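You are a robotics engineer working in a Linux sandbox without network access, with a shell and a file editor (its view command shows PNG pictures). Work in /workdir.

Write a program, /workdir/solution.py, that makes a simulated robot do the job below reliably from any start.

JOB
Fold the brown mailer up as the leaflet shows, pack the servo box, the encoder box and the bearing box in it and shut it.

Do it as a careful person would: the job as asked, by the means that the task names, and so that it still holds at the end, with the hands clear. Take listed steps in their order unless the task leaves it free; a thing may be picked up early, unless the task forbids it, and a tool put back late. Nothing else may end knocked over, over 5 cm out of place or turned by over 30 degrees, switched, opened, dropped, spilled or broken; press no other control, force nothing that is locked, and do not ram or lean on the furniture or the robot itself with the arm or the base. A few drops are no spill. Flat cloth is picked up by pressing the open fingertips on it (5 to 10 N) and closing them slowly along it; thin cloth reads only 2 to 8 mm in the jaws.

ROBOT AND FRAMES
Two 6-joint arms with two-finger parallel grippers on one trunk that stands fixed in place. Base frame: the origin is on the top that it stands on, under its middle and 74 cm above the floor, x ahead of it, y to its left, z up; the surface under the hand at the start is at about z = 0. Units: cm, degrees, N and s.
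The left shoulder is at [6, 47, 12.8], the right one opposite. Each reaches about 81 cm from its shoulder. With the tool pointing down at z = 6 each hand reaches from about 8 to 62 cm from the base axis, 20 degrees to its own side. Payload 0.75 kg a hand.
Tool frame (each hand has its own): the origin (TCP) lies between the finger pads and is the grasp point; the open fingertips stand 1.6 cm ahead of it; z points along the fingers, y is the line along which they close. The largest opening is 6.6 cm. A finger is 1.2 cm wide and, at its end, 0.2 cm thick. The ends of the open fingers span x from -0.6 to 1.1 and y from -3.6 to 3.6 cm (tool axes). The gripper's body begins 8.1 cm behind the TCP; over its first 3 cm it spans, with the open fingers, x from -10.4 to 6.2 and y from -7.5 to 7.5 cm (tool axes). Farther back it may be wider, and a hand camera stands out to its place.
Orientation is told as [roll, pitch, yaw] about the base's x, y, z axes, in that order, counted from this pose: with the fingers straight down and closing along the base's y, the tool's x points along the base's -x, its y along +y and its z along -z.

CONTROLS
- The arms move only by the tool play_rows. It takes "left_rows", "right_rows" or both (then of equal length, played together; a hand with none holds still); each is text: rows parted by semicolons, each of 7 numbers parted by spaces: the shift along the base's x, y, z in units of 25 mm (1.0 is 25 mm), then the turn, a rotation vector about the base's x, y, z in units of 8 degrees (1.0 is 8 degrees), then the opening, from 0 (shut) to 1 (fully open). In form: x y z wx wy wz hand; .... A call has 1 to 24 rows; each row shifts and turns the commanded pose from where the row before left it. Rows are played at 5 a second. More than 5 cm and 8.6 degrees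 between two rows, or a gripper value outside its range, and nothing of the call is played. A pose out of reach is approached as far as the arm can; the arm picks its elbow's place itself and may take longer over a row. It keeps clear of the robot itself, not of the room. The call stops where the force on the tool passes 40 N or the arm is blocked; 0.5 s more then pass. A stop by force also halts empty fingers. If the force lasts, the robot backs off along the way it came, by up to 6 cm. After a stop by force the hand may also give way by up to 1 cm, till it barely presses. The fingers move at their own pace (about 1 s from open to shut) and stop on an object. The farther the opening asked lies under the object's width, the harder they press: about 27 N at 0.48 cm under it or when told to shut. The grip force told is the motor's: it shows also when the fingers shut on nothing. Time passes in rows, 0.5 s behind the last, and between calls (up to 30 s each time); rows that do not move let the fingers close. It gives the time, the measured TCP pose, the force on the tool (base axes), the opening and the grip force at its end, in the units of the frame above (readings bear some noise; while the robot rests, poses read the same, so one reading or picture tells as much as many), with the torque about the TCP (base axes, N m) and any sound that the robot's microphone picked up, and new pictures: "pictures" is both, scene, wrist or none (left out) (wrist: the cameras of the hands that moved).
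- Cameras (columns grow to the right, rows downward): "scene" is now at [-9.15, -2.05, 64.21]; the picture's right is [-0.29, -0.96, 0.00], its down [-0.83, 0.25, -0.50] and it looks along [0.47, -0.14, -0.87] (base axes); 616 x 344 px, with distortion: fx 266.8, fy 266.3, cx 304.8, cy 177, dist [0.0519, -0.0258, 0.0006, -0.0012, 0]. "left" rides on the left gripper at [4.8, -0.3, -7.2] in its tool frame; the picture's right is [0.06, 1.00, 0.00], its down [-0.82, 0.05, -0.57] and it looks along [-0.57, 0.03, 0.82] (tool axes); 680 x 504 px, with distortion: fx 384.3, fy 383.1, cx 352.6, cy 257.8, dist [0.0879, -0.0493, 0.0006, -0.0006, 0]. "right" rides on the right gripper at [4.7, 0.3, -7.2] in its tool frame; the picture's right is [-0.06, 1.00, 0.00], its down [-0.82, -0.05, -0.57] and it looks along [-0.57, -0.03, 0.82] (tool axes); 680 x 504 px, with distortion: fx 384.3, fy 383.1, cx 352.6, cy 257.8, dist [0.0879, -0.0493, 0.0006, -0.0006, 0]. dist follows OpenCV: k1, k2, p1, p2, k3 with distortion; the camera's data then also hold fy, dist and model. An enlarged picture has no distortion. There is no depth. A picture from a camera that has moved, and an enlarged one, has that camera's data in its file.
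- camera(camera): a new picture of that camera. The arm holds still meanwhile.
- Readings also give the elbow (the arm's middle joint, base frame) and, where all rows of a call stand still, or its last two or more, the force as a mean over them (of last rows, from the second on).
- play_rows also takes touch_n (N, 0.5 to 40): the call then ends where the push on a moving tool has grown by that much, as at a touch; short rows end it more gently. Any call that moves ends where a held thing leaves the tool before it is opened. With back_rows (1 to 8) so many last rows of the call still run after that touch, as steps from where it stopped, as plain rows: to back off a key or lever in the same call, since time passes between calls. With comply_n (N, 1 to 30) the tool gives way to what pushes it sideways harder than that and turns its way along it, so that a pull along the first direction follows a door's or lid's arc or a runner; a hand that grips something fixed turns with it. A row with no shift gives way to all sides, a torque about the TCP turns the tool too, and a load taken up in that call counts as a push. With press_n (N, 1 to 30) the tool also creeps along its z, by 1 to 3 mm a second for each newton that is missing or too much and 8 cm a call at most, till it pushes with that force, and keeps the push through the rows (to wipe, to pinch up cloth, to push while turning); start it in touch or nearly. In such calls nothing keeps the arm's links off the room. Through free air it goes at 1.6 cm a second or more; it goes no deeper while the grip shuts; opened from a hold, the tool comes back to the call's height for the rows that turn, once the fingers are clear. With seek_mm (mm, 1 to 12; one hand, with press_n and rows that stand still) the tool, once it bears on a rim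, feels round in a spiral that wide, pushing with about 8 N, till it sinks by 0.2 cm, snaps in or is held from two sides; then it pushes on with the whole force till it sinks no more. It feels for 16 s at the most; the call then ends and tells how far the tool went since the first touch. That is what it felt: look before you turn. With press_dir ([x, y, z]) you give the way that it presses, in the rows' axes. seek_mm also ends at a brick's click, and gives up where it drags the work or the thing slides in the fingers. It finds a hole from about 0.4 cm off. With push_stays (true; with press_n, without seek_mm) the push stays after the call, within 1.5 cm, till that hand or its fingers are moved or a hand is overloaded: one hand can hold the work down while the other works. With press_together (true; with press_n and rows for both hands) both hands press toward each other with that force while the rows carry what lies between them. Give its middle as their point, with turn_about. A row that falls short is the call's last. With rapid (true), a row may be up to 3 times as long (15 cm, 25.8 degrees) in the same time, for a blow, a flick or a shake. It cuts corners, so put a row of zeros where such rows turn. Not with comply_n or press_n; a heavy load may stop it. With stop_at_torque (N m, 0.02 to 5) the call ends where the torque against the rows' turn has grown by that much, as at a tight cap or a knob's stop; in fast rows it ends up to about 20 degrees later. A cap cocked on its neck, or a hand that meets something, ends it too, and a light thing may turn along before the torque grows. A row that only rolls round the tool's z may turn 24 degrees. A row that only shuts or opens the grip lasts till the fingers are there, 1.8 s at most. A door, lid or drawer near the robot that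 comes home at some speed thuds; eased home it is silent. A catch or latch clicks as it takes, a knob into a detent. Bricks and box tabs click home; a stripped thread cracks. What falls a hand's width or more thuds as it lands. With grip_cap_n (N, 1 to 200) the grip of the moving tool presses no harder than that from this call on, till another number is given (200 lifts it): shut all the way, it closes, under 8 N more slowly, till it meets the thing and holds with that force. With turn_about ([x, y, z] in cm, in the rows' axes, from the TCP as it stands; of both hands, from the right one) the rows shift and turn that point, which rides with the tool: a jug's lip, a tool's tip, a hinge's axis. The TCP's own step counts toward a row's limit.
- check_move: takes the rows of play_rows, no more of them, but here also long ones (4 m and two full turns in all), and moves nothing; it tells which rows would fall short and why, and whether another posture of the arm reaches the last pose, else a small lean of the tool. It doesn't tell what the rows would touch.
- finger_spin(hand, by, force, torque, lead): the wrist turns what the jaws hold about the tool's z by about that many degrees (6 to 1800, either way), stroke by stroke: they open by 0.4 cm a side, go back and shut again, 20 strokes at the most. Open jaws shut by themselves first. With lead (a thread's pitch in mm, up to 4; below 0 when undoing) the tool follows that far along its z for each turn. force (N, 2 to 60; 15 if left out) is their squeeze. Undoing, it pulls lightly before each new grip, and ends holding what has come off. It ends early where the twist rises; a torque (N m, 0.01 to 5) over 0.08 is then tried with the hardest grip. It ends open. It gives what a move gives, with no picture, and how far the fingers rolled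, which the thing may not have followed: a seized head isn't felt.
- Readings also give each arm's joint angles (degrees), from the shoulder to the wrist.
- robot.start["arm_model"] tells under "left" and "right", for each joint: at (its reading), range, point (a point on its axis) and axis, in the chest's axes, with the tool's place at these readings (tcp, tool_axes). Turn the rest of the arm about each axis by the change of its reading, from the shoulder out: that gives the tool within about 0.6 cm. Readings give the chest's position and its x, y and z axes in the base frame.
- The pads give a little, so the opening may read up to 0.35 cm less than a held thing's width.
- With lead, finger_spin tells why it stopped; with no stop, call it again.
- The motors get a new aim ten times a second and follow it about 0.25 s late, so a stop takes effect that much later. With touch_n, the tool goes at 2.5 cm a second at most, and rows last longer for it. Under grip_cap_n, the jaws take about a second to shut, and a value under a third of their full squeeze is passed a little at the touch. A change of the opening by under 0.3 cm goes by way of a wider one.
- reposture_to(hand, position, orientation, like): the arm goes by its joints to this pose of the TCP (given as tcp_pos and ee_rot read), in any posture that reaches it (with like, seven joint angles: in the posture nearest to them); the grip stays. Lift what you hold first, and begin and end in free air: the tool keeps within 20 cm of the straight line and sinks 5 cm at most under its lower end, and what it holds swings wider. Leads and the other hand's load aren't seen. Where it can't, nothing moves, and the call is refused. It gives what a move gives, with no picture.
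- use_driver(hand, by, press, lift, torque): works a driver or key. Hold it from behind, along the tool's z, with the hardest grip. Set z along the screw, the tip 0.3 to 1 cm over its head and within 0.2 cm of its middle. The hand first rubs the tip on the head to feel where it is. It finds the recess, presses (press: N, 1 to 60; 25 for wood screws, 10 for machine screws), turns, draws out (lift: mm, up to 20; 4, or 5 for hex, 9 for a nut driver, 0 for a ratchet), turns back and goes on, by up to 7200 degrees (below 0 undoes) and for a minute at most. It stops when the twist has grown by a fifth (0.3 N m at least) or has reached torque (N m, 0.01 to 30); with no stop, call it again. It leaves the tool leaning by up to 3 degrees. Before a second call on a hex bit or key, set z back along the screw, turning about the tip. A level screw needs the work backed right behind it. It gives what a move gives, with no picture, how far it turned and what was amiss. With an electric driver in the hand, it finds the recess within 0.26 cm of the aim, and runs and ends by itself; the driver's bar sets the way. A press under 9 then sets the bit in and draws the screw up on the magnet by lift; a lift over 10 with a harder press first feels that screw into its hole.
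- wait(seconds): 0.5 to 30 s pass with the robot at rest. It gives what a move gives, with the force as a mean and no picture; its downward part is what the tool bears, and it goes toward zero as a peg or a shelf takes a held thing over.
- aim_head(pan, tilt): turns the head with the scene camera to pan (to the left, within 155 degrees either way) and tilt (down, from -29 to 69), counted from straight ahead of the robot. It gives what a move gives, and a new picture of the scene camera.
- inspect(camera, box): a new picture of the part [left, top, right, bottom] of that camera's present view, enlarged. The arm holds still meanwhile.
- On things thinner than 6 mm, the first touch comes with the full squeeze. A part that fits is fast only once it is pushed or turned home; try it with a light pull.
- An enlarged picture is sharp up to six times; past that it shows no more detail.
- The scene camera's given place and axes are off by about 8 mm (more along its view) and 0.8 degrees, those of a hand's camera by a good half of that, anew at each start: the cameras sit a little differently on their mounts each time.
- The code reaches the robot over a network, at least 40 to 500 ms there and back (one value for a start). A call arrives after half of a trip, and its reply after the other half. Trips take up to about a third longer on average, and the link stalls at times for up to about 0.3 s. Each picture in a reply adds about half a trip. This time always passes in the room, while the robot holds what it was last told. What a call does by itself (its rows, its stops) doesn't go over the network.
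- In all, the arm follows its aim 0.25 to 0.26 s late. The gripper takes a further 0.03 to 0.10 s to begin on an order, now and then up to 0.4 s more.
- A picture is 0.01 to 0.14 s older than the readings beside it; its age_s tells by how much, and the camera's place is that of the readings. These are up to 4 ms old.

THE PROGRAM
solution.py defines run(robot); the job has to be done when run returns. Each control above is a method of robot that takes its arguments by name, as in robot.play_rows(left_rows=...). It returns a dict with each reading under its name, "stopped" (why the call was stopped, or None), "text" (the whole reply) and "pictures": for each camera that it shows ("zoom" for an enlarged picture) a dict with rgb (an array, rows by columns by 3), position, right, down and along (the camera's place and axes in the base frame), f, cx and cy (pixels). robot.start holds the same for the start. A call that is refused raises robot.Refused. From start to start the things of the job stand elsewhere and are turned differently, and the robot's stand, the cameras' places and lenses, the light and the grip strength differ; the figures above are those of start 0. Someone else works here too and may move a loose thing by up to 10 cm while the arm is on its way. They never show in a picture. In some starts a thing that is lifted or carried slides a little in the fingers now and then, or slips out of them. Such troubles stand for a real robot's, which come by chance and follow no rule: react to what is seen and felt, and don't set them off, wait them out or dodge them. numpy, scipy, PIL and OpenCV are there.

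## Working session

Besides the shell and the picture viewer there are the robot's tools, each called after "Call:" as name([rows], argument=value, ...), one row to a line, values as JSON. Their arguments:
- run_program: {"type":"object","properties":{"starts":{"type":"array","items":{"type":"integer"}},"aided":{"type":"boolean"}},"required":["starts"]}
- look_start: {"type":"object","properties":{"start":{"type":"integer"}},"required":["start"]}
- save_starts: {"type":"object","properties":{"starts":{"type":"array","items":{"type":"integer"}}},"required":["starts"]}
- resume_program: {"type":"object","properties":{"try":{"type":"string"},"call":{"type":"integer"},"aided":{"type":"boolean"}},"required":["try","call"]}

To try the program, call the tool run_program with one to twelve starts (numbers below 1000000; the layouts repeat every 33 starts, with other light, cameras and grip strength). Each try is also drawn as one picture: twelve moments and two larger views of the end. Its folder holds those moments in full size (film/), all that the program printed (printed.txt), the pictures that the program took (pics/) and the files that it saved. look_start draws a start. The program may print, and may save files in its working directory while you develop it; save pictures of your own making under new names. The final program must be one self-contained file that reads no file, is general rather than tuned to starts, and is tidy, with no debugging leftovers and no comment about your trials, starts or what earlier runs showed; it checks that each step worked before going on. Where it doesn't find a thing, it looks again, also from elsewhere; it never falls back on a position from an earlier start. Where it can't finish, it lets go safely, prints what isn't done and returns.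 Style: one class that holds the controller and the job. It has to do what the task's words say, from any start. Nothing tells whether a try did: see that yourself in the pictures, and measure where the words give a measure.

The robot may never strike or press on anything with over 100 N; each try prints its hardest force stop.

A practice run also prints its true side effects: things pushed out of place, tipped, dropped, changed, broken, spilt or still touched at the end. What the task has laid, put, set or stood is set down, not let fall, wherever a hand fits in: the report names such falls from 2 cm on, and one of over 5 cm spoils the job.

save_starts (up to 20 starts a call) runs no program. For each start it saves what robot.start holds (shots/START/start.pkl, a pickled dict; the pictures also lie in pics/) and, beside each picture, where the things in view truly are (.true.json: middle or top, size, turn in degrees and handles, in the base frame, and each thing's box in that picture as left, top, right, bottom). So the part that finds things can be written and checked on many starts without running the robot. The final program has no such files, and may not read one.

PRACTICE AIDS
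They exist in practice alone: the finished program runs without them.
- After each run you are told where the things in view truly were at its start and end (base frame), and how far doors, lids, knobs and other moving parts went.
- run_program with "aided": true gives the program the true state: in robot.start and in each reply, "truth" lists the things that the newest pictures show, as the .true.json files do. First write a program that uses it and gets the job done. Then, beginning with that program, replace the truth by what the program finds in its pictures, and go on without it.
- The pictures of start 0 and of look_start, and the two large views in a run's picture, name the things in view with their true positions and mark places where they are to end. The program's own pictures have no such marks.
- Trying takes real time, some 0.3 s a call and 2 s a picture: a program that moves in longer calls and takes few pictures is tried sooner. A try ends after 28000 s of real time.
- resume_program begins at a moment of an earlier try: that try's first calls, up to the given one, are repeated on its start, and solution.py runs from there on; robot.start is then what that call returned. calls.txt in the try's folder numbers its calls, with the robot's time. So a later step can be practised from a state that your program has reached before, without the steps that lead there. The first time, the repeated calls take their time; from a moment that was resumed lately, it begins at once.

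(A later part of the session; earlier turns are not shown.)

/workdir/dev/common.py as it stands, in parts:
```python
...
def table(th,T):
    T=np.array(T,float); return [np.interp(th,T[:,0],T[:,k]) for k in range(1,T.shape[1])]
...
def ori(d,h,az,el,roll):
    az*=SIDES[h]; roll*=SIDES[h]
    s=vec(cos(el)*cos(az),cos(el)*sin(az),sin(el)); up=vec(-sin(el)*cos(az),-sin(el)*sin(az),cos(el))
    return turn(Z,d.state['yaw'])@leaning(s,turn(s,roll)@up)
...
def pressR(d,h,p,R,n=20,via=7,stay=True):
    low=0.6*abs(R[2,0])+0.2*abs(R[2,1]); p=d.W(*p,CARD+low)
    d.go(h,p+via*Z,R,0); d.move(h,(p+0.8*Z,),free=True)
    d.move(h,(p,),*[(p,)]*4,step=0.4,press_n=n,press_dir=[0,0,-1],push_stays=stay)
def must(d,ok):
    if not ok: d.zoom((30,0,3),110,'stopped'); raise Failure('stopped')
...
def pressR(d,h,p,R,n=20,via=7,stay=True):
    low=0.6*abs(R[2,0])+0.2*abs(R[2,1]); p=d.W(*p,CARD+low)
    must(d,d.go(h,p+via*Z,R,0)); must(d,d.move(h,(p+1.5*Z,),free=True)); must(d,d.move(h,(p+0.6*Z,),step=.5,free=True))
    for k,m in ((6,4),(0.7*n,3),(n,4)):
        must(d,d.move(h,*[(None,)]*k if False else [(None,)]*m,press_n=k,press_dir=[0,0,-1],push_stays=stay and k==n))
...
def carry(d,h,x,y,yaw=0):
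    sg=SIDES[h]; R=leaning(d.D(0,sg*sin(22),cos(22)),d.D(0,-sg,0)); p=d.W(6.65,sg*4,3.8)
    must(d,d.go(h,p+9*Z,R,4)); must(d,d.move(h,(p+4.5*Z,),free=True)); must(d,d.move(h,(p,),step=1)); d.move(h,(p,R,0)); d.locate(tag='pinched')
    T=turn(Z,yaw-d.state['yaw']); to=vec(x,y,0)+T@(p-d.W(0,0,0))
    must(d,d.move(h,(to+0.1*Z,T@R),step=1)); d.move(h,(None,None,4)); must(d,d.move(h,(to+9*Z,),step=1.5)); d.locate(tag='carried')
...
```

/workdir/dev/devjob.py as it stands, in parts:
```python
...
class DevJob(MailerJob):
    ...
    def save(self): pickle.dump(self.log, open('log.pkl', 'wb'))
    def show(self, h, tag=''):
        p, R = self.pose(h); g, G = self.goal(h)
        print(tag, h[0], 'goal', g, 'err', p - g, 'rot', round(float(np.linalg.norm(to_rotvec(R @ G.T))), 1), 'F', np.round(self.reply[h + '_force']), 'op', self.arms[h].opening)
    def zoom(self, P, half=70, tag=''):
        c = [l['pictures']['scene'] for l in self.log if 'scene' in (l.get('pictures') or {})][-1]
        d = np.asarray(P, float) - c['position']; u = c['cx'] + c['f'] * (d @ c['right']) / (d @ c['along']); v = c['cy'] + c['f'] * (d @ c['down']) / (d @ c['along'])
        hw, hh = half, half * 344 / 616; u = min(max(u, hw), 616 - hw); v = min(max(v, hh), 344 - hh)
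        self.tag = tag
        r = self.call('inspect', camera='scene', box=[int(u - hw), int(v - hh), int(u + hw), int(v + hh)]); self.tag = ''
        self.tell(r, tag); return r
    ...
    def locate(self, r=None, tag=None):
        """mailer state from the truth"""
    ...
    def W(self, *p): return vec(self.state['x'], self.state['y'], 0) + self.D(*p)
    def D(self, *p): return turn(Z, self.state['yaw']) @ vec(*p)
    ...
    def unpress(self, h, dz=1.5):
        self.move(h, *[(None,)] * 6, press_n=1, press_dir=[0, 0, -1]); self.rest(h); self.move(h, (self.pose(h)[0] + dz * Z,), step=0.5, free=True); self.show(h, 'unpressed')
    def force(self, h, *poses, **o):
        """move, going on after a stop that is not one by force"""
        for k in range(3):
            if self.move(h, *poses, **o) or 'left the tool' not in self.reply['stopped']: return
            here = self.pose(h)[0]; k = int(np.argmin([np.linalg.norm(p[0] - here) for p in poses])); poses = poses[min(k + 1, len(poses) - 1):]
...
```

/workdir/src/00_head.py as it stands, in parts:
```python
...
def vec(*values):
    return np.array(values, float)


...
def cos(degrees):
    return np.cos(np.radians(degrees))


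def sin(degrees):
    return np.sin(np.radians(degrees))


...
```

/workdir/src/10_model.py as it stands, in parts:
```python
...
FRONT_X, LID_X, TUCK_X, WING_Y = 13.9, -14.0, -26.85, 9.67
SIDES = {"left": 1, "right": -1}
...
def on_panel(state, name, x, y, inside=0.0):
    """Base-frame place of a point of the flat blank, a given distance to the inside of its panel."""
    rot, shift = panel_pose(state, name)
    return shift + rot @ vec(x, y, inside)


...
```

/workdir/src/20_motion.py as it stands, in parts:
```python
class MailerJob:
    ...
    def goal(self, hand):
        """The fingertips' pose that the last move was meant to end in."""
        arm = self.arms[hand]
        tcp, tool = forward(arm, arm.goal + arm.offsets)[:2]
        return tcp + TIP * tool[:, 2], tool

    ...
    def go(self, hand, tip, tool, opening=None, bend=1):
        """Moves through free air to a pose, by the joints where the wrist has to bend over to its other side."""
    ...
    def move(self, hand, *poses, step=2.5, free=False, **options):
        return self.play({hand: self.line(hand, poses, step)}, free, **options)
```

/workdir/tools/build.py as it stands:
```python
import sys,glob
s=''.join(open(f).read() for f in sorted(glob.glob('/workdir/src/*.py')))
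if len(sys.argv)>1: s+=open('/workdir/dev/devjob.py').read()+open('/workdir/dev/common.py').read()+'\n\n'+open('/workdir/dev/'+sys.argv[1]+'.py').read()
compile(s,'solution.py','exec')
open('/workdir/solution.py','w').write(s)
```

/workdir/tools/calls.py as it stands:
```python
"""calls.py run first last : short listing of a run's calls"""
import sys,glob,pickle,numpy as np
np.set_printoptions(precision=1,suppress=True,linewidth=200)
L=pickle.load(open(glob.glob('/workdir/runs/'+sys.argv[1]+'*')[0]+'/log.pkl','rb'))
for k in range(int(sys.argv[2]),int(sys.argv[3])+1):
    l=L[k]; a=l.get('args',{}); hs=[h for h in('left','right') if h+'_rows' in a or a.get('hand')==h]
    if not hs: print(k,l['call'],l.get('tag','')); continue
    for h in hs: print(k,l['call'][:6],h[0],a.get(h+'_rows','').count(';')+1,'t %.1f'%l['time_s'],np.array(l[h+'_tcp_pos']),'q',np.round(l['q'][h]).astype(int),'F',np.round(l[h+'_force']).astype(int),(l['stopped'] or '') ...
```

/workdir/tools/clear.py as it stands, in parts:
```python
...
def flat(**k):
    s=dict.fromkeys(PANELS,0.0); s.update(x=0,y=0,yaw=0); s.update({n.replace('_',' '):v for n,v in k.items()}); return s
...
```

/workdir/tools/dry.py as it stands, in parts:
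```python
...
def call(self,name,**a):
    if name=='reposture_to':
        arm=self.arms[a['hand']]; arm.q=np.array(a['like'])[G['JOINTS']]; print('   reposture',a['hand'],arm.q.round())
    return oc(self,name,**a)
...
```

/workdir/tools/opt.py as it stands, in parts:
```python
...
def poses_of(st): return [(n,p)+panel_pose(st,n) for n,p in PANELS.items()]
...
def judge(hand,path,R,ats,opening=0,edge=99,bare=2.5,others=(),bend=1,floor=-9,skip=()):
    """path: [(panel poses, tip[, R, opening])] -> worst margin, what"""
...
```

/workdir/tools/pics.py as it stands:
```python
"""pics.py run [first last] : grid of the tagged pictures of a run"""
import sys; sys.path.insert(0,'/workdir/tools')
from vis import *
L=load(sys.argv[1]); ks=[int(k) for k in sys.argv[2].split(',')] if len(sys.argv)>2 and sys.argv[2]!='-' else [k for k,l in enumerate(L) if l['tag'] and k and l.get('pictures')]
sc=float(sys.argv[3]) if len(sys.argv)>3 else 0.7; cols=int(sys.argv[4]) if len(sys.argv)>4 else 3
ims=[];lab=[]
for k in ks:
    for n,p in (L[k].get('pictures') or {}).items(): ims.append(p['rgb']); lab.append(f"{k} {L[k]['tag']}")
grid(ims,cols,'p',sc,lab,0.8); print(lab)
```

View /workdir/view/leaflet.png

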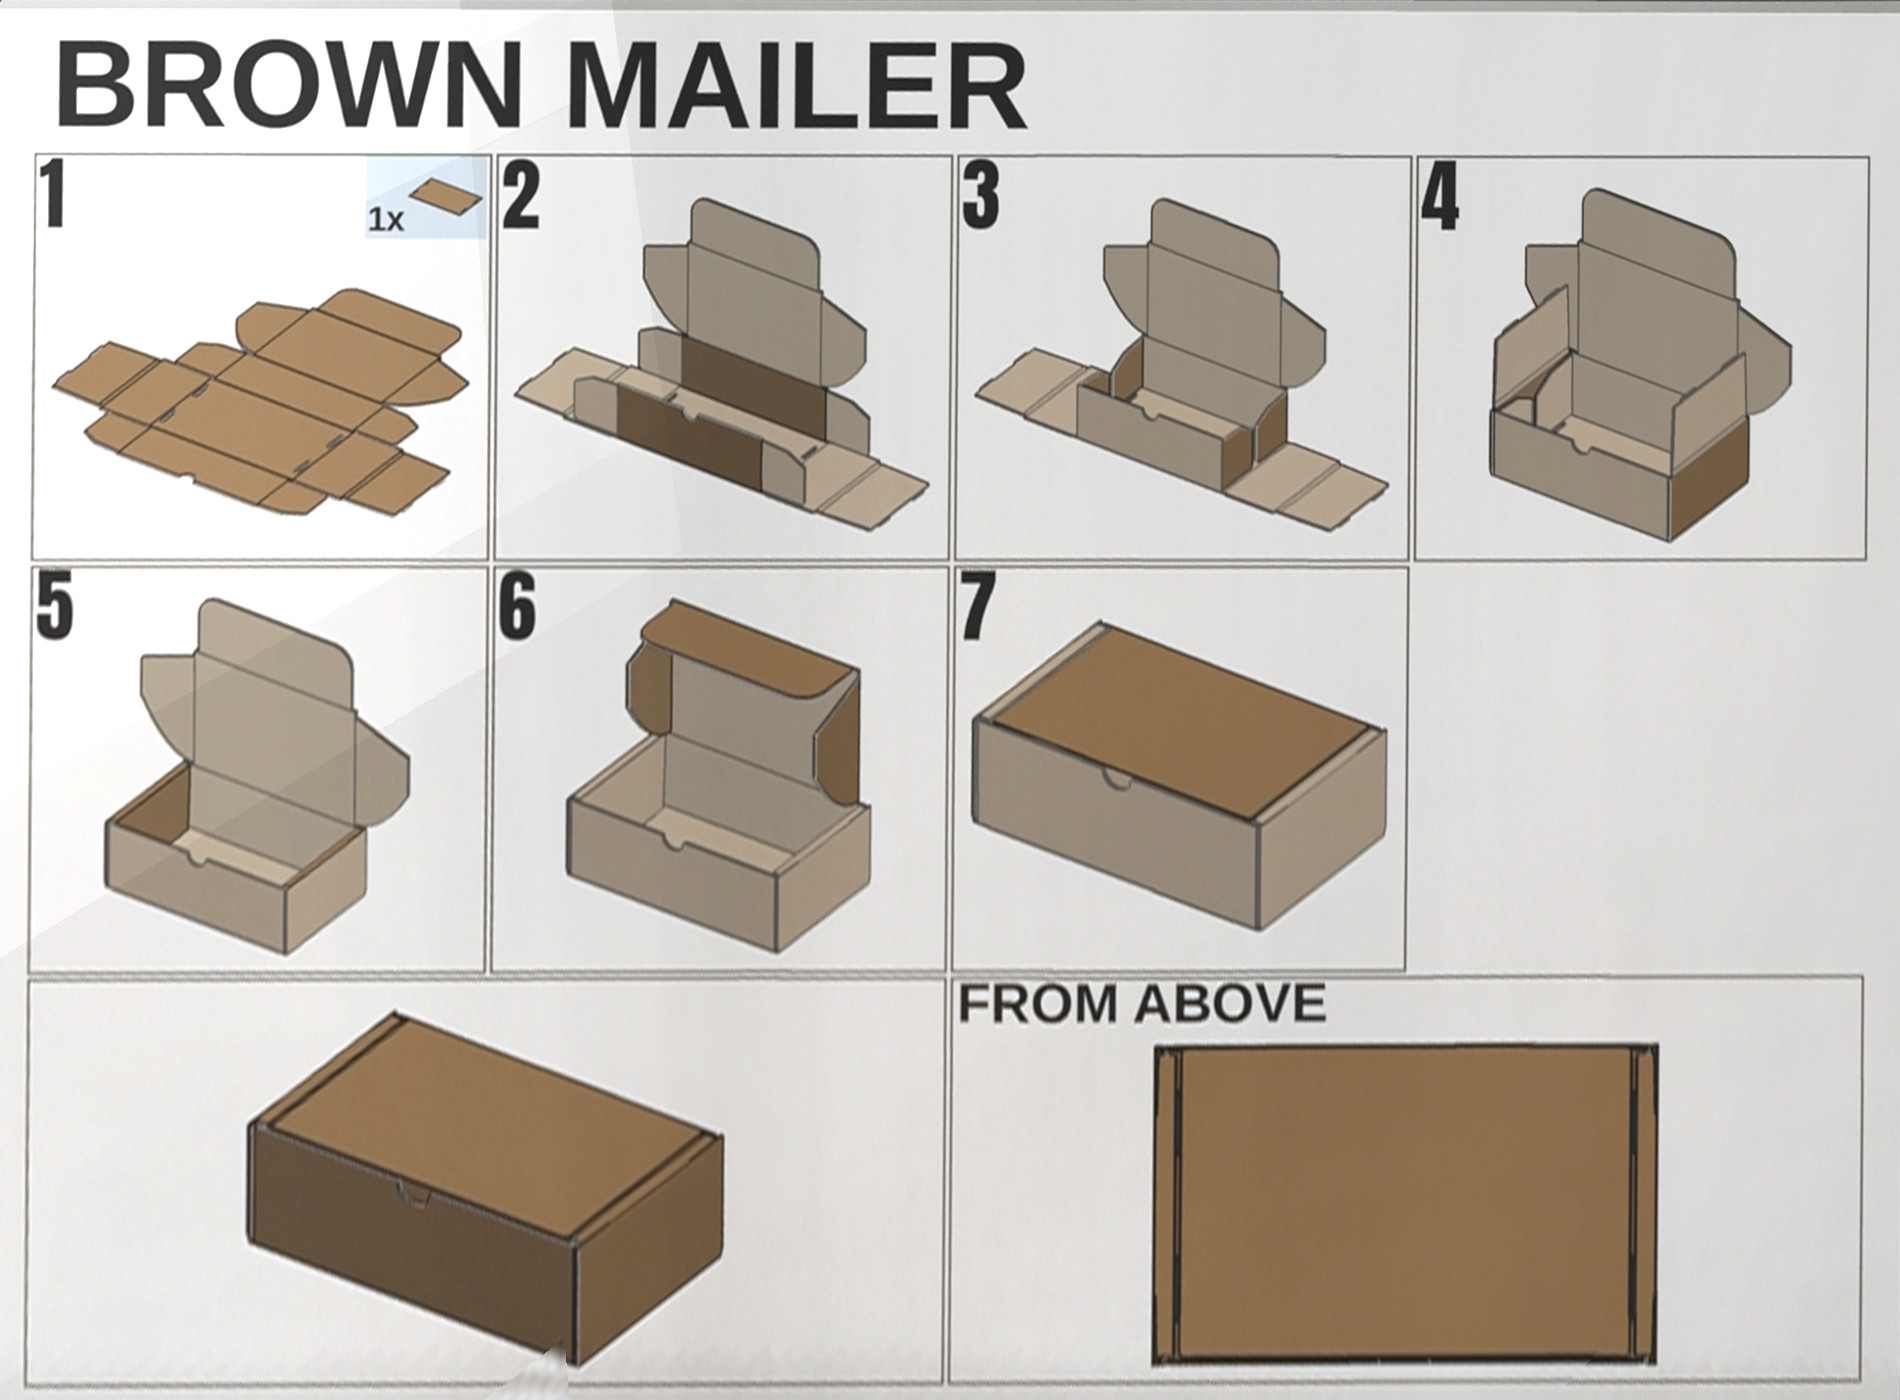

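```bash
cd /workdir; cat >> dev/common.py <<'EOF'
def sidewall(d,h):
    sg=SIDES[h]
    def P(x,y,z): return d.W(x,sg*y,z)
    R=ori(d,h,50,25,90)
    must(d,d.go(h,P(9,27,8),R,0)); must(d,d.move(h,(P(9,27,0),),(P(8.3,26.5,-2.6),),free=True)); must(d,d.move(h,(P(5.3,24.3,-2.6),),(P(5.2,24.2,0),),step=0.6)); d.locate(tag='under')
    def up(th):
        r,x,az,el=table(th,((0,13.4,5.2,50,25),(25,13.2,4.5,55,22),(50,12.3,2.5,80,15),(70,11,1,90,15),(90,9.6,1,90,15)))
        return P(x,10.82+r*cos(th)+.4*sin(th),.15+r*sin(th)-.4*cos(th)),ori(d,h,az,el,90),0
    must(d,d.move(h,*[up(a) for a in range(5,81,5)],step=1.2)); d.locate(tag='80')
    def roll(ps,r=4.5):
        c2=vec(10.82-.66*sin(ps/2),7.48+.66*cos(ps/2)); Ti=c2+r*vec(-sin(ps),cos(ps))+.2*vec(cos(ps),sin(ps))
        el,=table(ps,((0,14),(45,32),(90,62),(120,84),(135,90))); w=vec(sin(el),-cos(el))
        op=min(6.5,max(0,(11.0-Ti[0])/w[0])); m=Ti+op/2*w
        return P(1,*m),ori(d,h,90,el,90),op
    t,R,op=roll(0); must(d,d.move(h,(t+d.D(0,sg*1.5,0),R,op),(t+d.D(0,sg*1.5,0),R,op),roll(0),step=1)); d.locate(tag='0')
    for a,b in ((0,60),(60,120),(120,145)):
        d.force(h,*[roll(p) for p in range(a+5,b+1,5)],step=1); d.locate(tag=str(b)); d.show(h)
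    R=ori(d,h,90,90,90)
    d.force(h,(P(1,9.3,1.5),R,3.9),step=.5); d.locate(tag='low')
    d.force(h,(P(1,9.7,1.6),R,3),(P(1,10.1,1.7),R,2),(P(1,10.4,1.9),R,1),(P(1,10.5,2.0),R,0),step=.3); d.force(h,(None,None,0)); d.zoom((33,sg*10,5),70,'shut'); d.show(h)
    d.force(h,(None,None,4.2)); d.move(h,(P(1,10.5,7),R,4.2),(P(1,10.5,10),R,4.2),free=True); d.locate(tag='clear')
    d.move(h,(P(1,10.3,9),R,0),free=True); d.move(h,(P(1,10.3,8.3),R,0),step=.4); d.show(h)
    for n in (3,8):
        d.move(h,*[(None,)]*5,press_n=n,press_dir=[0,0,-1]); d.locate(tag='press%d'%n); d.show(h)
    d.unpress(h); d.locate(tag='free')
def wing(d,h,top=160,hold=20,u=4.2,r=3.9):
    sg=SIDES[h]; st=dict(d.state)
    def at(ph):
        st[f'{h} wing']=ph
        az=np.interp(ph,(-25,30,75,130),(115,105,70,42))
        return on_panel(st,f'{h} wing',LID_X-u,sg*(WING_Y+r),-0.7),ori(d,h,az,25,-60),0
    p,R,_=at(-25); out=d.D(0,sg,0)
    must(d,d.go(h,p+7*out+2*Z,R,0)); must(d,d.move(h,(p+4*out,),free=True)); must(d,d.move(h,(p,),step=1))
    must(d,d.move(h,*[at(a) for a in range(-15,91,15)],step=1)); d.locate(tag=f'{h} wing')
    must(d,d.move(h,*[at(a) for a in range(100,top+1,10)],step=1)); d.zoom((26,0,14),110,f'{h} wing')
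    d.call('wait',seconds=hold); d.locate(tag='held')
    must(d,d.move(h,*[at(a) for a in range(top-10,69,-16)],step=1.5)); must(d,d.move(h,(d.goal(h)[0]+4*out+Z,),(d.goal(h)[0]+8*out+3*Z,),free=True)); d.locate(tag='free')
EOF
cat > dev/e29.py <<'EOF'
def run(robot):
    d = DevJob(robot,('045',289))
    try:
        EDGE=39.1; d.locate(); o='left'
        d.unpress(o); d.move(o,(d.goal(o)[0]+vec(1,0,10),),(d.goal(o)[0]+vec(3,14,11),),free=True)
        d.move('right',(d.goal('right')[0]+vec(4,-2,4),),free=True)
        carry(d,'right',EDGE-4.2,0,-3)
        o='right'; d.move(o,(d.goal(o)[0]+vec(0,0,1),),free=True)
        pressR(d,o,(1,-3),ori(d,o,60,80,150),via=12); d.locate(tag='held')
        sidewall(d,'left')
        d.move('left',(d.goal('left')[0]+vec(0,10,4),),free=True)
        wing(d,'left')
    finally: d.save()
EOF
python3 tools/build.py e29; V=1 python3 tools/dry.py 045 289
```

```text
    left [49. 34. 83. 22. 52. 54.] [36.  3.  2.] minz 2.0 reach 49
    left [49. 33. 83. 22. 54. 55.] [36.  3.  4.] minz 2.5 reach 49
    left [33. 13. 92. 22. 68. 43.] [39. 17. 14.] minz 5.5 reach 53
    right [44. 25. 73.  4. 81. 43.] [ 40. -13.  14.] minz 11.1 reach 52
    right [ 42.  28.  68.  20.  69. -52.] [42. -6. 15.] minz 13.8 reach 53
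    right [ 42.  30.  74.  21.  62. -55.] [42. -6. 10.] minz 10.4 reach 52
    right [ 42.  33.  78.  23.  56. -57.] [42. -6.  6.] minz 5.9 reach 51
    right [ 42.  33.  78.  23.  56. -57.] [42. -6.  6.] minz 5.9 reach 51
    right [ 44.  32.  79.  21.  54. -52.] [42. -5.  6.] minz 5.9 reach 50
    right [ 44.  32.  79.  21.  54. -52.] [42. -5.  6.] minz 5.9 reach 50
    right [ 44.  28.  69.  19.  68. -47.] [41. -5. 15.] minz 7.4 reach 53
    right [ 44.  27.  68.  19.  69. -47.] [41. -5. 16.] minz 15.9 reach 53
  WARN right reach 55 q5min 70 jump 7 [51. 33. 59. 12. 84. 84.] [36. -3. 14.]
    right [51. 33. 59. 12. 84. 84.] [36. -3. 14.] minz 14.5 reach 55
    right [51. 37. 72. 13. 67. 81.] [36. -3.  4.] minz 4.0 reach 55
    right [51. 38. 72. 13. 66. 81.] [36. -3.  3.] minz 3.1 reach 52
    right [51. 38. 72. 13. 66. 81.] [36. -3.  3.] minz 3.1 reach 52
    right [51. 38. 72. 13. 66. 81.] [36. -3.  3.] minz 3.1 reach 52
    right [51. 38. 72. 13. 66. 81.] [36. -3.  3.] minz 3.1 reach 52
    left [  7.  46.  69.  51. 108. -40.] [46. 27.  9.] minz 8.9 reach 53
    left [  7.  56.  70.  49.  99. -50.] [46. 27. -2.] minz -1.7 reach 53
    left [ 10.  48.  81.  51.  96. -50.] [43. 25.  1.] minz -1.7 reach 52
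    left [ 23.  19. 122.  96.  66. -51.] [37. 15. 11.] minz 1.8 reach 49
    left [ 26.  17. 120.  97.  64. -47.] [37. 13. 13.] minz 11.6 reach 35
    left [ 35.  16. 110.  64.  44. -13.] [37. 10.  9.] minz 9.4 reach 39
    left [50. 27. 82.  5. 66. 44.] [36.  9.  7.] minz 7.3 reach 49
    left [51. 30. 79.  1. 70. 47.] [36.  9.  6.] minz 5.9 reach 51
    left [51. 32. 82.  1. 66. 47.] [36.  9.  3.] minz 3.3 reach 50
    left [50. 30. 84.  1. 66. 46.] [36. 10.  4.] minz 3.3 reach 49
    left [50. 30. 84.  1. 66. 46.] [36. 10.  4.] minz 3.8 reach 49
    left [50. 30. 84.  1. 66. 46.] [36. 10.  4.] minz 3.8 reach 49
    left [50. 25. 76.  1. 78. 46.] [36. 10. 12.] minz 5.4 reach 51
    left [50. 26. 77.  1. 77. 46.] [36. 10. 11.] minz 10.8 reach 51
    left [50. 26. 78.  1. 76. 46.] [36. 10. 10.] minz 10.1 reach 51
    left [50. 26. 78.  1. 76. 46.] [36. 10. 10.] minz 10.1 reach 51
    left [50. 26. 78.  1. 76. 46.] [36. 10. 10.] minz 10.1 reach 51
    left [50. 26. 78.  1. 76. 46.] [36. 10. 10.] minz 10.1 reach 51
    left [50. 25. 76.  1. 78. 46.] [36. 10. 12.] minz 10.6 reach 51
    left [41. 10. 91.  1. 78. 37.] [36. 20. 16.] minz 12.4 reach 50
    left [ 33. -24. 156. 110.  33. 170.] [26. 22. 14.] minz 14.3 reach 46
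    left [ 42. -16. 155. 131.  31. 152.] [26. 19. 12.] minz 12.2 reach 19
    left [ 51. -11. 150. 146.  27. 143.] [26. 15. 12.] minz 12.2 reach 21Traceback (most recent call last):
  File "/workdir/tools/dry.py", line 42, in <module>
    G['run'](R())
    ~~~~~~~~^^^^^
  File "<string>", line 571, in run
  File "<string>", line 554, in wing
  File "<string>", line 327, in move
  File "<string>", line 241, in line
Failure: the left hand cannot reach [32.  10.5 11.9]
```

```bash
cd /workdir; cat > /tmp/w1.py <<'EOF'
exec(open('/workdir/tools/opt.py').read())
def box(**k):
    s=flat(front=90,back=90)
    for sd in SIDES: s.update({f'{sd} front ear':90,f'{sd} back ear':90,f'{sd} outer':90,f'{sd} top':90,f'{sd} inner':90})
    s.update({n.replace('_',' '):v for n,v in k.items()}); return s
out=[]
for el in (25,35,45):
 for roll in (0,30,60,90,120,-30):
  for a0,a1,a2 in ((105,75,45),(115,85,55),(110,90,60),(105,80,35)):
    path=[]
    for ph in (-25,0,30,60,90,120,150,165):
        st=box(left_wing=ph); tip=on_panel(st,'left wing',-18.2,9.67+3.9,-.7); st=box(left_wing=max(0,ph-8))
        path.append((poses_of(st),tip,ori(np.interp(ph,(0,75,150),(a0,a1,a2)),el,roll)))
    m,w=judge('left',path,None,[(29,0),(35,0)],floor=-1.5)
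    out.append((round(m,2),el,roll,a0,a1,a2,w))
for o in sorted(out,reverse=True)[:12]: print(o)
EOF
python3 /tmp/w1.py
```

```text
(np.float64(0.69), 25, 60, 110, 90, 60, 'fin:Lwing')
(np.float64(0.57), 25, 0, 110, 90, 60, 'limit')
(np.float64(0.28), 25, 120, 110, 90, 60, 'fin:Lwing')
(np.float64(0.23), 25, 90, 110, 90, 60, 'fin:Lwing')
(np.float64(0.21), 25, 60, 105, 80, 35, 'fin:Lwing')
(np.float64(0.21), 25, 60, 105, 75, 45, 'fin:Lwing')
(np.float64(0.18), 25, 30, 110, 90, 60, 'fin:Lwing')
(np.float64(0.07), 25, 120, 105, 80, 35, 'fin:Lwing')
(np.float64(0.0), 45, 60, 115, 85, 55, 'fin:Lwing')
(np.float64(0.0), 35, 60, 105, 80, 35, 'fin:Lwing')
(np.float64(0.0), 35, -30, 105, 80, 35, 'fin:Lwing')
(np.float64(0.0), 35, -30, 105, 75, 45, 'fin:Lwing')
```

```bash
cd /workdir; python3 - <<'EOF'
s=open('dev/common.py').read()
s=s.replace("az=np.interp(ph,(-25,30,75,130),(115,105,70,42))","az=np.interp(ph,(0,75,150),(110,90,60))").replace("ori(d,h,az,25,-60),0","ori(d,h,az,25,60),0")
open('dev/common.py','w').write(s)
EOF
python3 tools/build.py e29; V=1 python3 tools/dry.py 045 289 | tail -9
```

```text
    left [50. 25. 76.  1. 78. 46.] [36. 10. 12.] minz 10.6 reach 51
    left [41. 10. 91.  1. 78. 37.] [36. 20. 16.] minz 12.4 reach 50
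    left [ 28. -22. 154. 102.  40. -68.] [26. 22. 14.] minz 14.3 reach 45
    left [ 37. -14. 153. 118.  36. -81.] [26. 19. 12.] minz 12.3 reach 20
    left [ 46. -10. 149. 130.  32. -87.] [26. 15. 12.] minz 12.3 reach 22
    left [ 31.  11. 121.  85.  58. -67.] [32. 12. 13.] minz 12.3 reach 35
    left [ 35.  23. 101.  71.  74. -62.] [31.  8. 13.] minz 12.7 reach 43
    left [ 31.   6. 129.  91.  52. -69.] [32. 13. 13.] minz 12.8 reach 43
    left [ 16.  -3. 132.  79.  63. -64.] [32. 21. 16.] minz 13.3 reach 31
```

Call:
resume_program(try="045_start1", call=289, aided=true)

```text
start 1: the program crashed; ended at 681 s after 61 calls; force stops 1, the hardest at 40 N; side effects: spares is still touched; spares lid is still touched; spares flap is still touched; spares right dust is still touched; spares does not stay where it was left; picture: runs/046_start1/film.png
truly, at the start (base frame, cm): brown mailer middle [19.6, -4.1, 0.2], turned 90.0 degrees; servo box middle [28.1, -50.8, 0.9], turned 49.0 degrees; brown mailer inside top [19.2, -4.2, 0.3], turned 90.0 degrees; encoder box middle [31.8, 18.3, 0.8], turned 112.0 degrees; bearing box middle [1.8, 20.1, 0.8], turned 39.0 degrees; brown mailer right front ear middle [29.6, 9.4, 0.2], turned to -0.0 degrees (shut 90.0, open 0.0); brown mailer right outer wall middle [19.4, 10.4, 0.2], turned to -0.0 degrees (shut 90.0, open 0.0); brown mailer front wall middle [29.8, -4.1, 0.2], turned to 0.0 degrees (shut 90.0, open 0.0); brown mailer right wall top middle [19.4, 14.3, 0.2], turned to 0.0 degrees (shut 90.0, open 0.0); brown mailer left front ear middle [29.8, -17.6, 0.2], turned to -0.0 degrees (shut 90.0, open 0.0); brown mailer right inner wall middle [19.4, 18.3, 0.2], turned to 0.0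 degrees (shut 90.0, open 0.0); brown mailer left inner wall middle [19.7, -26.6, 0.2], turned to 0.0 degrees (shut 90.0, open 0.0); brown mailer left wall top middle [19.7, -22.6, 0.2], turned to 0.0 degrees (shut 90.0, open 0.0); brown mailer left outer wall middle [19.7, -18.6, 0.2], turned to 0.0 degrees (shut 90.0, open 0.0); brown mailer right back ear middle [9.3, 9.3, 0.2], turned to 0.0 degrees (shut 90.0, open 0.0); brown mailer back wall middle [9.2, -4.2, 0.2], turned to -0.0 degrees (shut 90.0, open 0.0)
truly, at the end (base frame, cm): brown mailer middle [37.5, 0.4, 0.2], turned 83.0 degrees; servo box middle [28.1, -50.8, 0.9], turned 49.0 degrees; brown mailer inside top [37.1, 0.4, 0.3], turned 83.0 degrees; encoder box middle [-1.6, 29.2, 0.8], turned 80.0 degrees; bearing box middle [1.8, 20.1, 0.8], turned 39.0 degrees; brown mailer right lid wing middle [35.6, 12.4, 13.5], turned to 44.7 degrees (shut 90.0, open 0.0); brown mailer front wall middle [44.1, -0.4, 3.8], turned to 89.4 degrees (shut 90.0, open 0.0); brown mailer left inner wall middle [36.3, -9.7, 4.0], turned to 92.3 degrees (shut 90.0, open 0.0); brown mailer right inner wall middle [38.9, 12.1, 7.2], turned to 62.4 degrees (shut 90.0, open 0.0); brown mailer left outer wall middle [36.2, -10.4, 3.9], turned to 89.6 degrees (shut 90.0, open 0.0); brown mailer back wall middle [31.0, 1.2, 3.9], turned to 91.1 degrees (shut 90.0, open 0.0); brown mailer right back ear middle [35.2, 11.2, 3.6], turned to 89.3 degrees (shut 90.0, open 0.0); brown mailer right wall top middle [39.4, 15.7, 6.1], turned to 55.5 degrees (shut 90.0, open 0.0); brown mailer right outer wall middle [39.1, 13.5, 3.0], turned to 50.1 degrees (shut 90.0, open 0.0); brown mailer lid middle [32.3, 1.0, 13.9], turned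 to 10.0 degrees (shut 90.0, open 0.0); brown mailer right front ear middle [42.4, 10.3, 3.7], turned to 89.9 degrees (shut 90.0, open 0.0)
truly, parts that move: brown mailer right front ear turns from 90 (shut) to 0 (open) degrees: -0 at the start, -0 to 93.6 on the way, 89.9 at the end; brown mailer right outer wall turns from 90 (shut) to 0 (open) degrees: -0 at the start, -0 to 90.4 on the way, 50.1 at the end; brown mailer front wall turns from 90 (shut) to 0 (open) degrees: 0 at the start, 0 to 89.4 on the way, 89.4 at the end; brown mailer right wall top turns from 90 (shut) to 0 (open) degrees: 0 at the start, 0 to 99.3 on the way, 55.5 at the end; brown mailer left front ear turns from 90 (shut) to 0 (open) degrees: -0 at the start, -0 to -0 on the way, -0 at the end; brown mailer right inner wall turns from 90 (shut) to 0 (open) degrees: 0 at the start, 0 to 110 on the way, 62.4 at the end; brown mailer left inner wall turns from 90 (shut) to 0 (open) degrees: 0 at the start, 0 to 101.5 on the way, 92.3 at the end; brown mailer left wall top turns from 90 (shut) to 0 (open) degrees: 0 at the start, 0 to 87.3 on the way, 87.1 at the end
ackear=92 Lfrontear=93 Linner=53 Llidwing=-1 Louter=90 Lwalltop=99 Rinner=92 Router=90 Rwalltop=87 back=87 front=89 ([35.4, 0.8, 0.2], 88.0, 0)
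  #330 shut Lbackear=90 Lfrontear=90 Linner=110 Llidwing=-1 Louter=90 Lwalltop=70 Rinner=92 Router=90 Rwalltop=87 back=87 front=89 ([35.5, 0.8, 0.2], 88.0, 0)
 l goal [36.77 11.26  2.  ] err [ 0.16  0.12 -0.02] rot 0.2 F [-0.  4. -8.] op 0.83
  #333 clear Lbackear=90 Lfrontear=90 Linner=110 Llidwing=-1 Louter=90 Lwalltop=69 Rinner=92 Router=90 Rwalltop=87 back=87 front=89 ([35.5, 0.9, 0.2], 88.0, 0)
 l goal [36.86 11.16  8.3 ] err [ 0.13  0.05 -0.14] rot 0.4 F [1. 0. 5.] op 0.0
  #337 press3 Lbackear=90 Lfrontear=90 Linner=110 Louter=90 Lwalltop=69 Rinner=92 Router=90 Rwalltop=87 back=87 front=89 ([35.5, 0.9, 0.2], 88.0, 0)
 l goal [36.86 11.16  8.3 ] err [ 0.02 -0.02 -0.33] rot 0.6 F [ 14. -16.   2.] op 0.0
  #339 press8 Lbackear=90 Lfrontear=90 Linner=70 Louter=90 Lwalltop=89 Rinner=92 Router=90 Rwalltop=87 back=87 front=89 ([35.5, 0.9, 0.2], 88.0, 0)
 l goal [36.86 11.16  8.3 ] err [ 0.12 -0.32 -0.94] rot 1.2 F [ 1. -2. 12.] op 0.0
unpressed l goal [37.03 10.92  8.99] err [ 0.01  0.42 -0.07] rot 0.7 F [ -1.   0. -10.] op 0.0
  #342 free Lbackear=89 Lfrontear=90 Linner=61 Louter=51 Lwalltop=54 Rinner=92 Router=90 Rwalltop=87 back=87 front=89 ([35.5, 0.9, 0.2], 88.0, 0)
  #348 left wing Lbackear=89 Linner=62 Llidwing=26 Louter=50 Lwalltop=55 Rinner=92 Router=90 Rwalltop=87 back=91 front=89 lid=9 ([36.5, 1.0, 0.2], 82.0, 1)
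STOP 349 stopped in row 6 (left hand): the force on the tool passed its limit at 40 N (the readings are 
  #350 stopped Lbackear=89 Linner=62 Llidwing=45 Louter=50 Lwalltop=56 Rinner=92 Router=90 Rwalltop=87 back=91 front=89 lid=10 ([37.5, 0.4, 0.2], 83.0, 0)
Traceback (most recent call last):
  File "solution.py", line 571, in run
    wing(d,'left')
    ~~~~^^^^^^^^^^
  File "solution.py", line 555, in wing
    must(d,d.move(h,*[at(a) for a in range(100,top+1,10)],step=1)); d.zoom((26,0,14),110,f'{h} wing')
    ~~~~^^^^^^^^^^^^^^^^^^^^^^^^^^^^^^^^^^^^^^^^^^^^^^^^^^^^^^^^^^
  File "solution.py", line 460, in must
    if not ok: d.zoom((30,0,3),110,'stopped'); raise Failure('stopped')
                                               ^^^^^^^^^^^^^^^^^^^^^^^^
<run_path>.Failure: stopped
```

```bash
cd /workdir; ls runs | tail -3; cat runs/046_start1/printed.txt | head -40; python3 tools/pics.py 046 - 0.6 4
```

```text
044_start1
045_start1
046_start1
unpressed l goal [35.89  2.65  1.76] err [-0.2   1.05 -1.42] rot 3.0 F [ 7. -8. -7.] op 0.01
  #299 pinched Lbackear=96 Lfrontear=93 Llidwing=-1 Rinner=92 Router=90 Rwalltop=87 back=86 front=89 ([35.0, -1.1, 0.2], 91.0, 0)
  #303 carried Lbackear=96 Lfrontear=93 Llidwing=-1 Rinner=92 Router=90 Rwalltop=87 front=89 ([35.1, -0.1, 0.2], 86.0, 0)
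  #311 held Lbackear=96 Lfrontear=93 Llidwing=-1 Rinner=92 Router=90 Rwalltop=87 back=86 front=89 ([35.5, 0.7, 0.2], 87.0, 0)
  #315 under Lbackear=96 Lfrontear=93 Linner=3 Louter=6 Lwalltop=3 Rinner=92 Router=90 Rwalltop=87 back=86 front=89 ([35.6, 0.7, 0.2], 87.0, 0)
  #317 80 Lbackear=96 Lfrontear=93 Linner=4 Llidwing=-1 Louter=77 Lwalltop=5 Rinner=92 Router=90 Rwalltop=87 back=86 front=89 ([35.4, 0.8, 0.2], 88.0, 0)
  #319 0 Lbackear=96 Lfrontear=93 Linner=3 Llidwing=-1 Louter=87 Lwalltop=4 Rinner=92 Router=90 Rwalltop=87 back=86 front=89 ([35.4, 0.8, 0.2], 88.0, 0)
  #321 60 Lbackear=96 Lfrontear=94 Linner=14 Llidwing=-1 Louter=90 Lwalltop=37 Rinner=92 Router=90 Rwalltop=87 back=86 front=89 ([35.4, 0.8, 0.2], 88.0, 0)
 l goal [36.71  9.61  8.08] err [0.18 0.09 0.54] rot 0.9 F [-3.  5. -6.] op 6.35
  #323 120 Lbackear=93 Lfrontear=94 Linner=16 Llidwing=-1 Louter=89 Lwalltop=95 Rinner=92 Router=90 Rwalltop=87 back=86 front=89 ([35.4, 0.8, 0.2], 88.0, 0)
 l goal [36.7   9.39  5.48] err [0.11 0.09 0.21] rot 0.6 F [-9. 13.  2.] op 4.87
  #325 145 Lbackear=93 Lfrontear=94 Linner=38 Llidwing=-1 Louter=90 Lwalltop=99 Rinner=92 Router=90 Rwalltop=87 back=87 front=89 ([35.4, 0.8, 0.2], 88.0, 0)
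 l goal [36.72  9.98  4.11] err [0.21 0.01 0.35] rot 0.9 F [ 2. -4. 10.] op 3.58
  #327 low Lbackear=92 Lfrontear=93 Linner=53 Llidwing=-1 Louter=90 Lwalltop=99 Rinner=92 Router=90 Rwalltop=87 back=87 front=89 ([35.4, 0.8, 0.2], 88.0, 0)
  #330 shut Lbackear=90 Lfrontear=90 Linner=110 Llidwing=-1 Louter=90 Lwalltop=70 Rinner=92 Router=90 Rwalltop=87 back=87 front=89 ([35.5, 0.8, 0.2], 88.0, 0)
 l goal [36.77 11.26  2.  ] err [ 0.16  0.12 -0.02] rot 0.2 F [-0.  4. -8.] op 0.83
  #333 clear Lbackear=90 Lfrontear=90 Linner=110 Llidwing=-1 Louter=90 Lwalltop=69 Rinner=92 Router=90 Rwalltop=87 back=87 front=89 ([35.5, 0.9, 0.2], 88.0, 0)
 l goal [36.86 11.16  8.3 ] err [ 0.13  0.05 -0.14] rot 0.4 F [1. 0. 5.] op 0.0
  #337 press3 Lbackear=90 Lfrontear=90 Linner=110 Louter=90 Lwalltop=69 Rinner=92 Router=90 Rwalltop=87 back=87 front=89 ([35.5, 0.9, 0.2], 88.0, 0)
 l goal [36.86 11.16  8.3 ] err [ 0.02 -0.02 -0.33] rot 0.6 F [ 14. -16.   2.] op 0.0
  #339 press8 Lbackear=90 Lfrontear=90 Linner=70 Louter=90 Lwalltop=89 Rinner=92 Router=90 Rwalltop=87 back=87 front=89 ([35.5, 0.9, 0.2], 88.0, 0)
 l goal [36.86 11.16  8.3 ] err [ 0.12 -0.32 -0.94] rot 1.2 F [ 1. -2. 12.] op 0.0
unpressed l goal [37.03 10.92  8.99] err [ 0.01  0.42 -0.07] rot 0.7 F [ -1.   0. -10.] op 0.0
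  #342 free Lbackear=89 Lfrontear=90 Linner=61 Louter=51 Lwalltop=54 Rinner=92 Router=90 Rwalltop=87 back=87 front=89 ([35.5, 0.9, 0.2], 88.0, 0)
  #348 left wing Lbackear=89 Linner=62 Llidwing=26 Louter=50 Lwalltop=55 Rinner=92 Router=90 Rwalltop=87 back=91 front=89 lid=9 ([36.5, 1.0, 0.2], 82.0, 1)
STOP 349 stopped in row 6 (left hand): the force on the tool passed its limit at 40 N (the readings are 
  #350 stopped Lbackear=89 Linner=62 Llidwing=45 Louter=50 Lwalltop=56 Rinner=92 Router=90 Rwalltop=87 back=91 front=89 lid=10 ([37.5, 0.4, 0.2], 83.0, 0)
Traceback (most recent call last):
  File "solution.py", line 571, in run
    wing(d,'left')
    ~~~~^^^^^^^^^^
  File "solution.py", line 555, in wing
    must(d,d.move(h,*[at(a) for a in range(100,top+1,10)],step=1)); d.zoom((26,0,14),110,f'{h} wing')
    ~~~~^^^^^^^^^^^^^^^^^^^^^^^^^^^^^^^^^^^^^^^^^^^^^^^^^^^^^^^^^^
  File "solution.py", line 460, in must
    if not ok: d.zoom((30,0,3),110,'stopped'); raise Failure('stopped')
['299 pinched', '303 carried', '311 held', '315 under', '317 80', '319 0', '321 60', '323 120', '325 145', '327 low', '330 shut', '333 clear', '337 press3', '339 press8', '342 free', '348 left wing', '350 stopped']
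```

View /workdir/view/p.png

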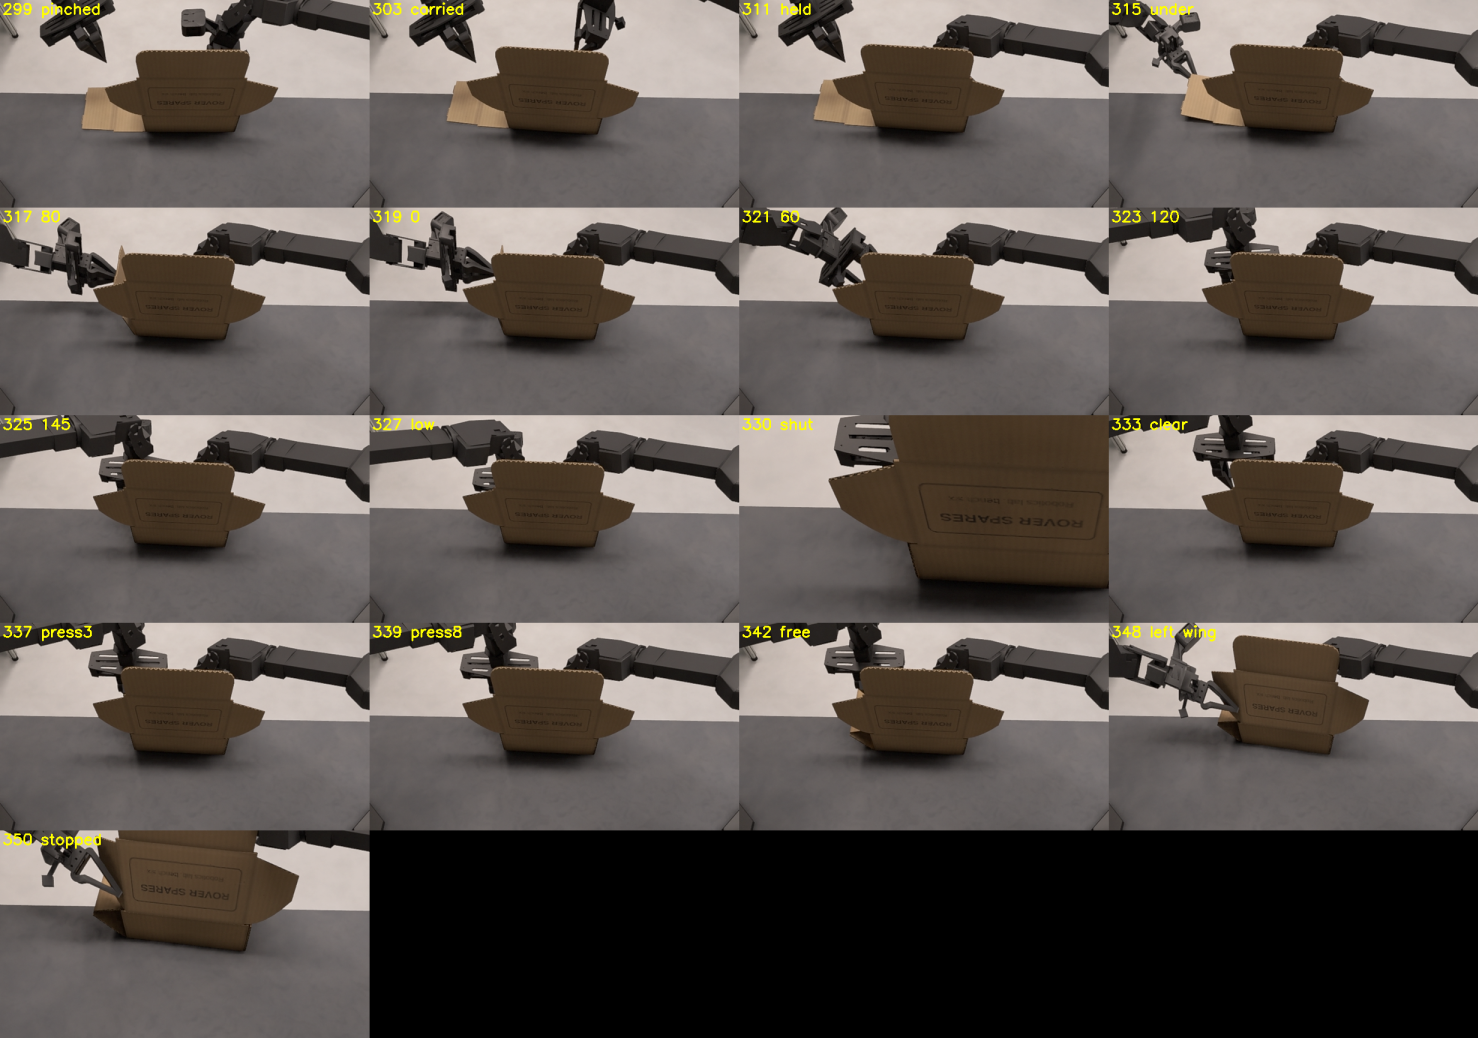

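```bash
cd /workdir; cat runs/044_start1/printed.txt | cut -c1-230; echo; cat runs/045_start1/printed.txt | cut -c1-230; python3 tools/calls.py 046 326 341 | cut -c1-220
```

```text
  #259 lifted Lbackear=96 Lfrontear=93 Rbackear=90 Rfrontear=90 Rinner=72 Rlidwing=1 Router=89 Rwalltop=93 back=86 front=89 ([35.0, -0.6, 0.2], 91.0, 0)
 r goal [ 36.45 -10.46   4.2 ] err [ 0.18 -0.28 -0.48] rot 0.1 F [-6. -8.  0.] op 1.94
  #261 opened Lbackear=96 Lfrontear=93 Rbackear=90 Rfrontear=90 Rinner=60 Rlidwing=1 Router=89 Rwalltop=90 back=86 front=89 ([35.0, -0.6, 0.2], 91.0, 0)
 r goal [ 36.17 -10.18   4.2 ] err [-0.02 -0.51 -0.55] rot 0.7 F [ -8. -10.   0.] op 4.24
  #263 low Lbackear=96 Lfrontear=93 Rbackear=90 Rfrontear=90 Rinner=64 Router=89 Rwalltop=98 back=86 front=89 ([35.0, -0.6, 0.2], 91.0, 0)
 r goal [36.16 -9.98  1.6 ] err [-0.36 -0.66 -1.24] rot 2.5 F [-2. -3. 23.] op 4.07
  #266 shut Lbackear=96 Lfrontear=93 Rbackear=90 Rfrontear=90 Rinner=110 Router=90 Rwalltop=70 back=86 front=89 ([35.0, -0.8, 0.2], 91.0, 0)
 r goal [ 36.18 -11.08   2.  ] err [-0.25 -0.36 -1.66] rot 1.6 F [ 3.  7. -9.] op 0.82
  #268 lifted Lbackear=96 Lfrontear=93 Rbackear=90 Rfrontear=90 Rinner=110 Router=90 Rwalltop=71 back=86 front=89 ([34.9, -1.0, 0.2], 91.0, 0)
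 r goal [ 36.18 -11.08   2.8 ] err [-0.42 -0.54 -2.38] rot 2.4 F [  2.   5. -15.] op 0.82
  #270 opened Lbackear=96 Lfrontear=93 Rbackear=90 Rfrontear=90 Rinner=102 Rlidwing=1 Router=90 Rwalltop=78 back=86 front=89 ([34.9, -1.0, 0.2], 91.0, 0)
 r goal [ 36.18 -11.08   2.8 ] err [-0.32 -0.84 -1.98] rot 2.9 F [ 8.  8. -5.] op 4.26

  #274 clear Lbackear=96 Lfrontear=93 Rinner=101 Rlidwing=1 Router=90 Rwalltop=79 back=86 front=89 ([34.9, -1.0, 0.2], 91.0, 0)
 r goal [ 36.08 -11.48  11.  ] err [-0.13  0.19 -0.09] rot 0.3 F [ 2.  0. -8.] op 4.24
 r goal [ 36.08 -11.28   8.3 ] err [-0.24  0.04 -0.43] rot 0.4 F [3. 2. 5.] op 0.0
  #280 press3 Lbackear=96 Lfrontear=93 Rinner=100 Rlidwing=1 Router=90 Rwalltop=79 back=86 front=89 ([34.9, -1.0, 0.2], 91.0, 0)
 r goal [ 36.08 -11.28   8.3 ] err [ 0.    0.16 -0.23] rot 0.9 F [11. 14.  1.] op 0.0
['chest position: [-0.0, 0.01, 12.82]', 'chest axes: [[1.0, 0.0, 0.0003], [0.0, 1.0, 0.0], [-0.0003, 0.0, 1.0]]', 'head pan, tilt: [0.0, 68.8]']
  SOUND 281 heard click, click
  #282 press8 Lbackear=96 Lfrontear=93 Rinner=97 Rlidwing=1 Router=90 Rwalltop=83 back=86 front=89 ([34.9, -1.0, 0.2], 91.0, 0)
 r goal [ 36.08 -11.28   8.3 ] err [ 0.01  0.26 -0.84] rot 0.9 F [-1.  0. 15.] op 0.0
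['chest axes: [[1.0, 0.0, 0.0004], [0.0, 1.0, 0.0], [-0.0004, 0.0, 1.0]]', 'head pan, tilt: [0.0, 68.8]', 'heard: click, click']
  #284 press14 Lbackear=96 Lfrontear=93 Rinner=96 Router=90 Rwalltop=83 back=86 front=89 ([35.0, -1.0, 0.2], 91.0, 0)
 r goal [ 36.08 -11.28   8.3 ] err [ 0.19  0.34 -1.29] rot 2.8 F [4. 7. 9.] op 0.0
['chest position: [-0.0, 0.01, 12.82]', 'chest axes: [[1.0, 0.0, 0.0004], [0.0, 1.0, 0.0], [-0.0004, 0.0, 1.0]]', 'head pan, tilt: [0.0, 68.8]']
unpressed r goal [ 36.17 -10.71   7.9 ] err [-0.33 -0.28 -0.98] rot 1.5 F [-1.  1. -8.] op 0.0
  #287 free Lbackear=96 Lfrontear=93 Rinner=92 Router=90 Rwalltop=87 back=86 front=89 ([34.9, -1.0, 0.2], 91.0, 0)
  #289 later Lbackear=96 Lfrontear=93 Rinner=92 Router=90 Rwalltop=87 back=86 front=89 ([34.9, -1.0, 0.2], 91.0, 0)
326 play_r l 6 t 651.9 [36.8  9.7  3.5] q [50 31 83  0 66 48] F [ 2 -5  8]  
327 inspect low
328 play_r l 7 t 654.0 [36.9 11.2  3.8] q [49 29 85  0 65 47] F [ 14 -16  -4]  
329 play_r l 1 t 654.7 [36.9 11.2  3.8] q [49 29 85  0 65 47] F [ 0  4 -8]  
330 inspect shut
331 play_r l 1 t 656.1 [36.8 11.   3.9] q [49 29 85  0 66 47] F [-8 11 -3]  
332 play_r l 5 t 657.7 [36.6 11.1 11.9] q [49 24 78  0 78 47] F [ 0  2 -9]  
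333 inspect clear
334 play_r l 1 t 659.2 [36.9 10.9 10.4] q [49 26 78  0 76 47] F [-6  6  1]  
335 play_r l 2 t 660.1 [36.9 11.   9.9] q [49 26 79  0 75 48] F [1 0 5]  
336 play_r l 5 t 661.7 [36.8 10.9  9.7] q [49 25 80  0 74 47] F [ 14 -16   2]  
337 inspect press3
338 play_r l 5 t 663.4 [36.9 10.6  9.1] q [49 26 80  0 73 47] F [ 1 -2 12]  
339 inspect press8
340 play_r l 6 t 665.3 [36.9 10.7  9.3] q [49 25 81  0 72 47] F [ 10 -15   7]  
341 play_r l 4 t 666.7 [36.9 11.2 10.7] q [49 24 81  0 74 48] F [ -1   0 -10]  
```

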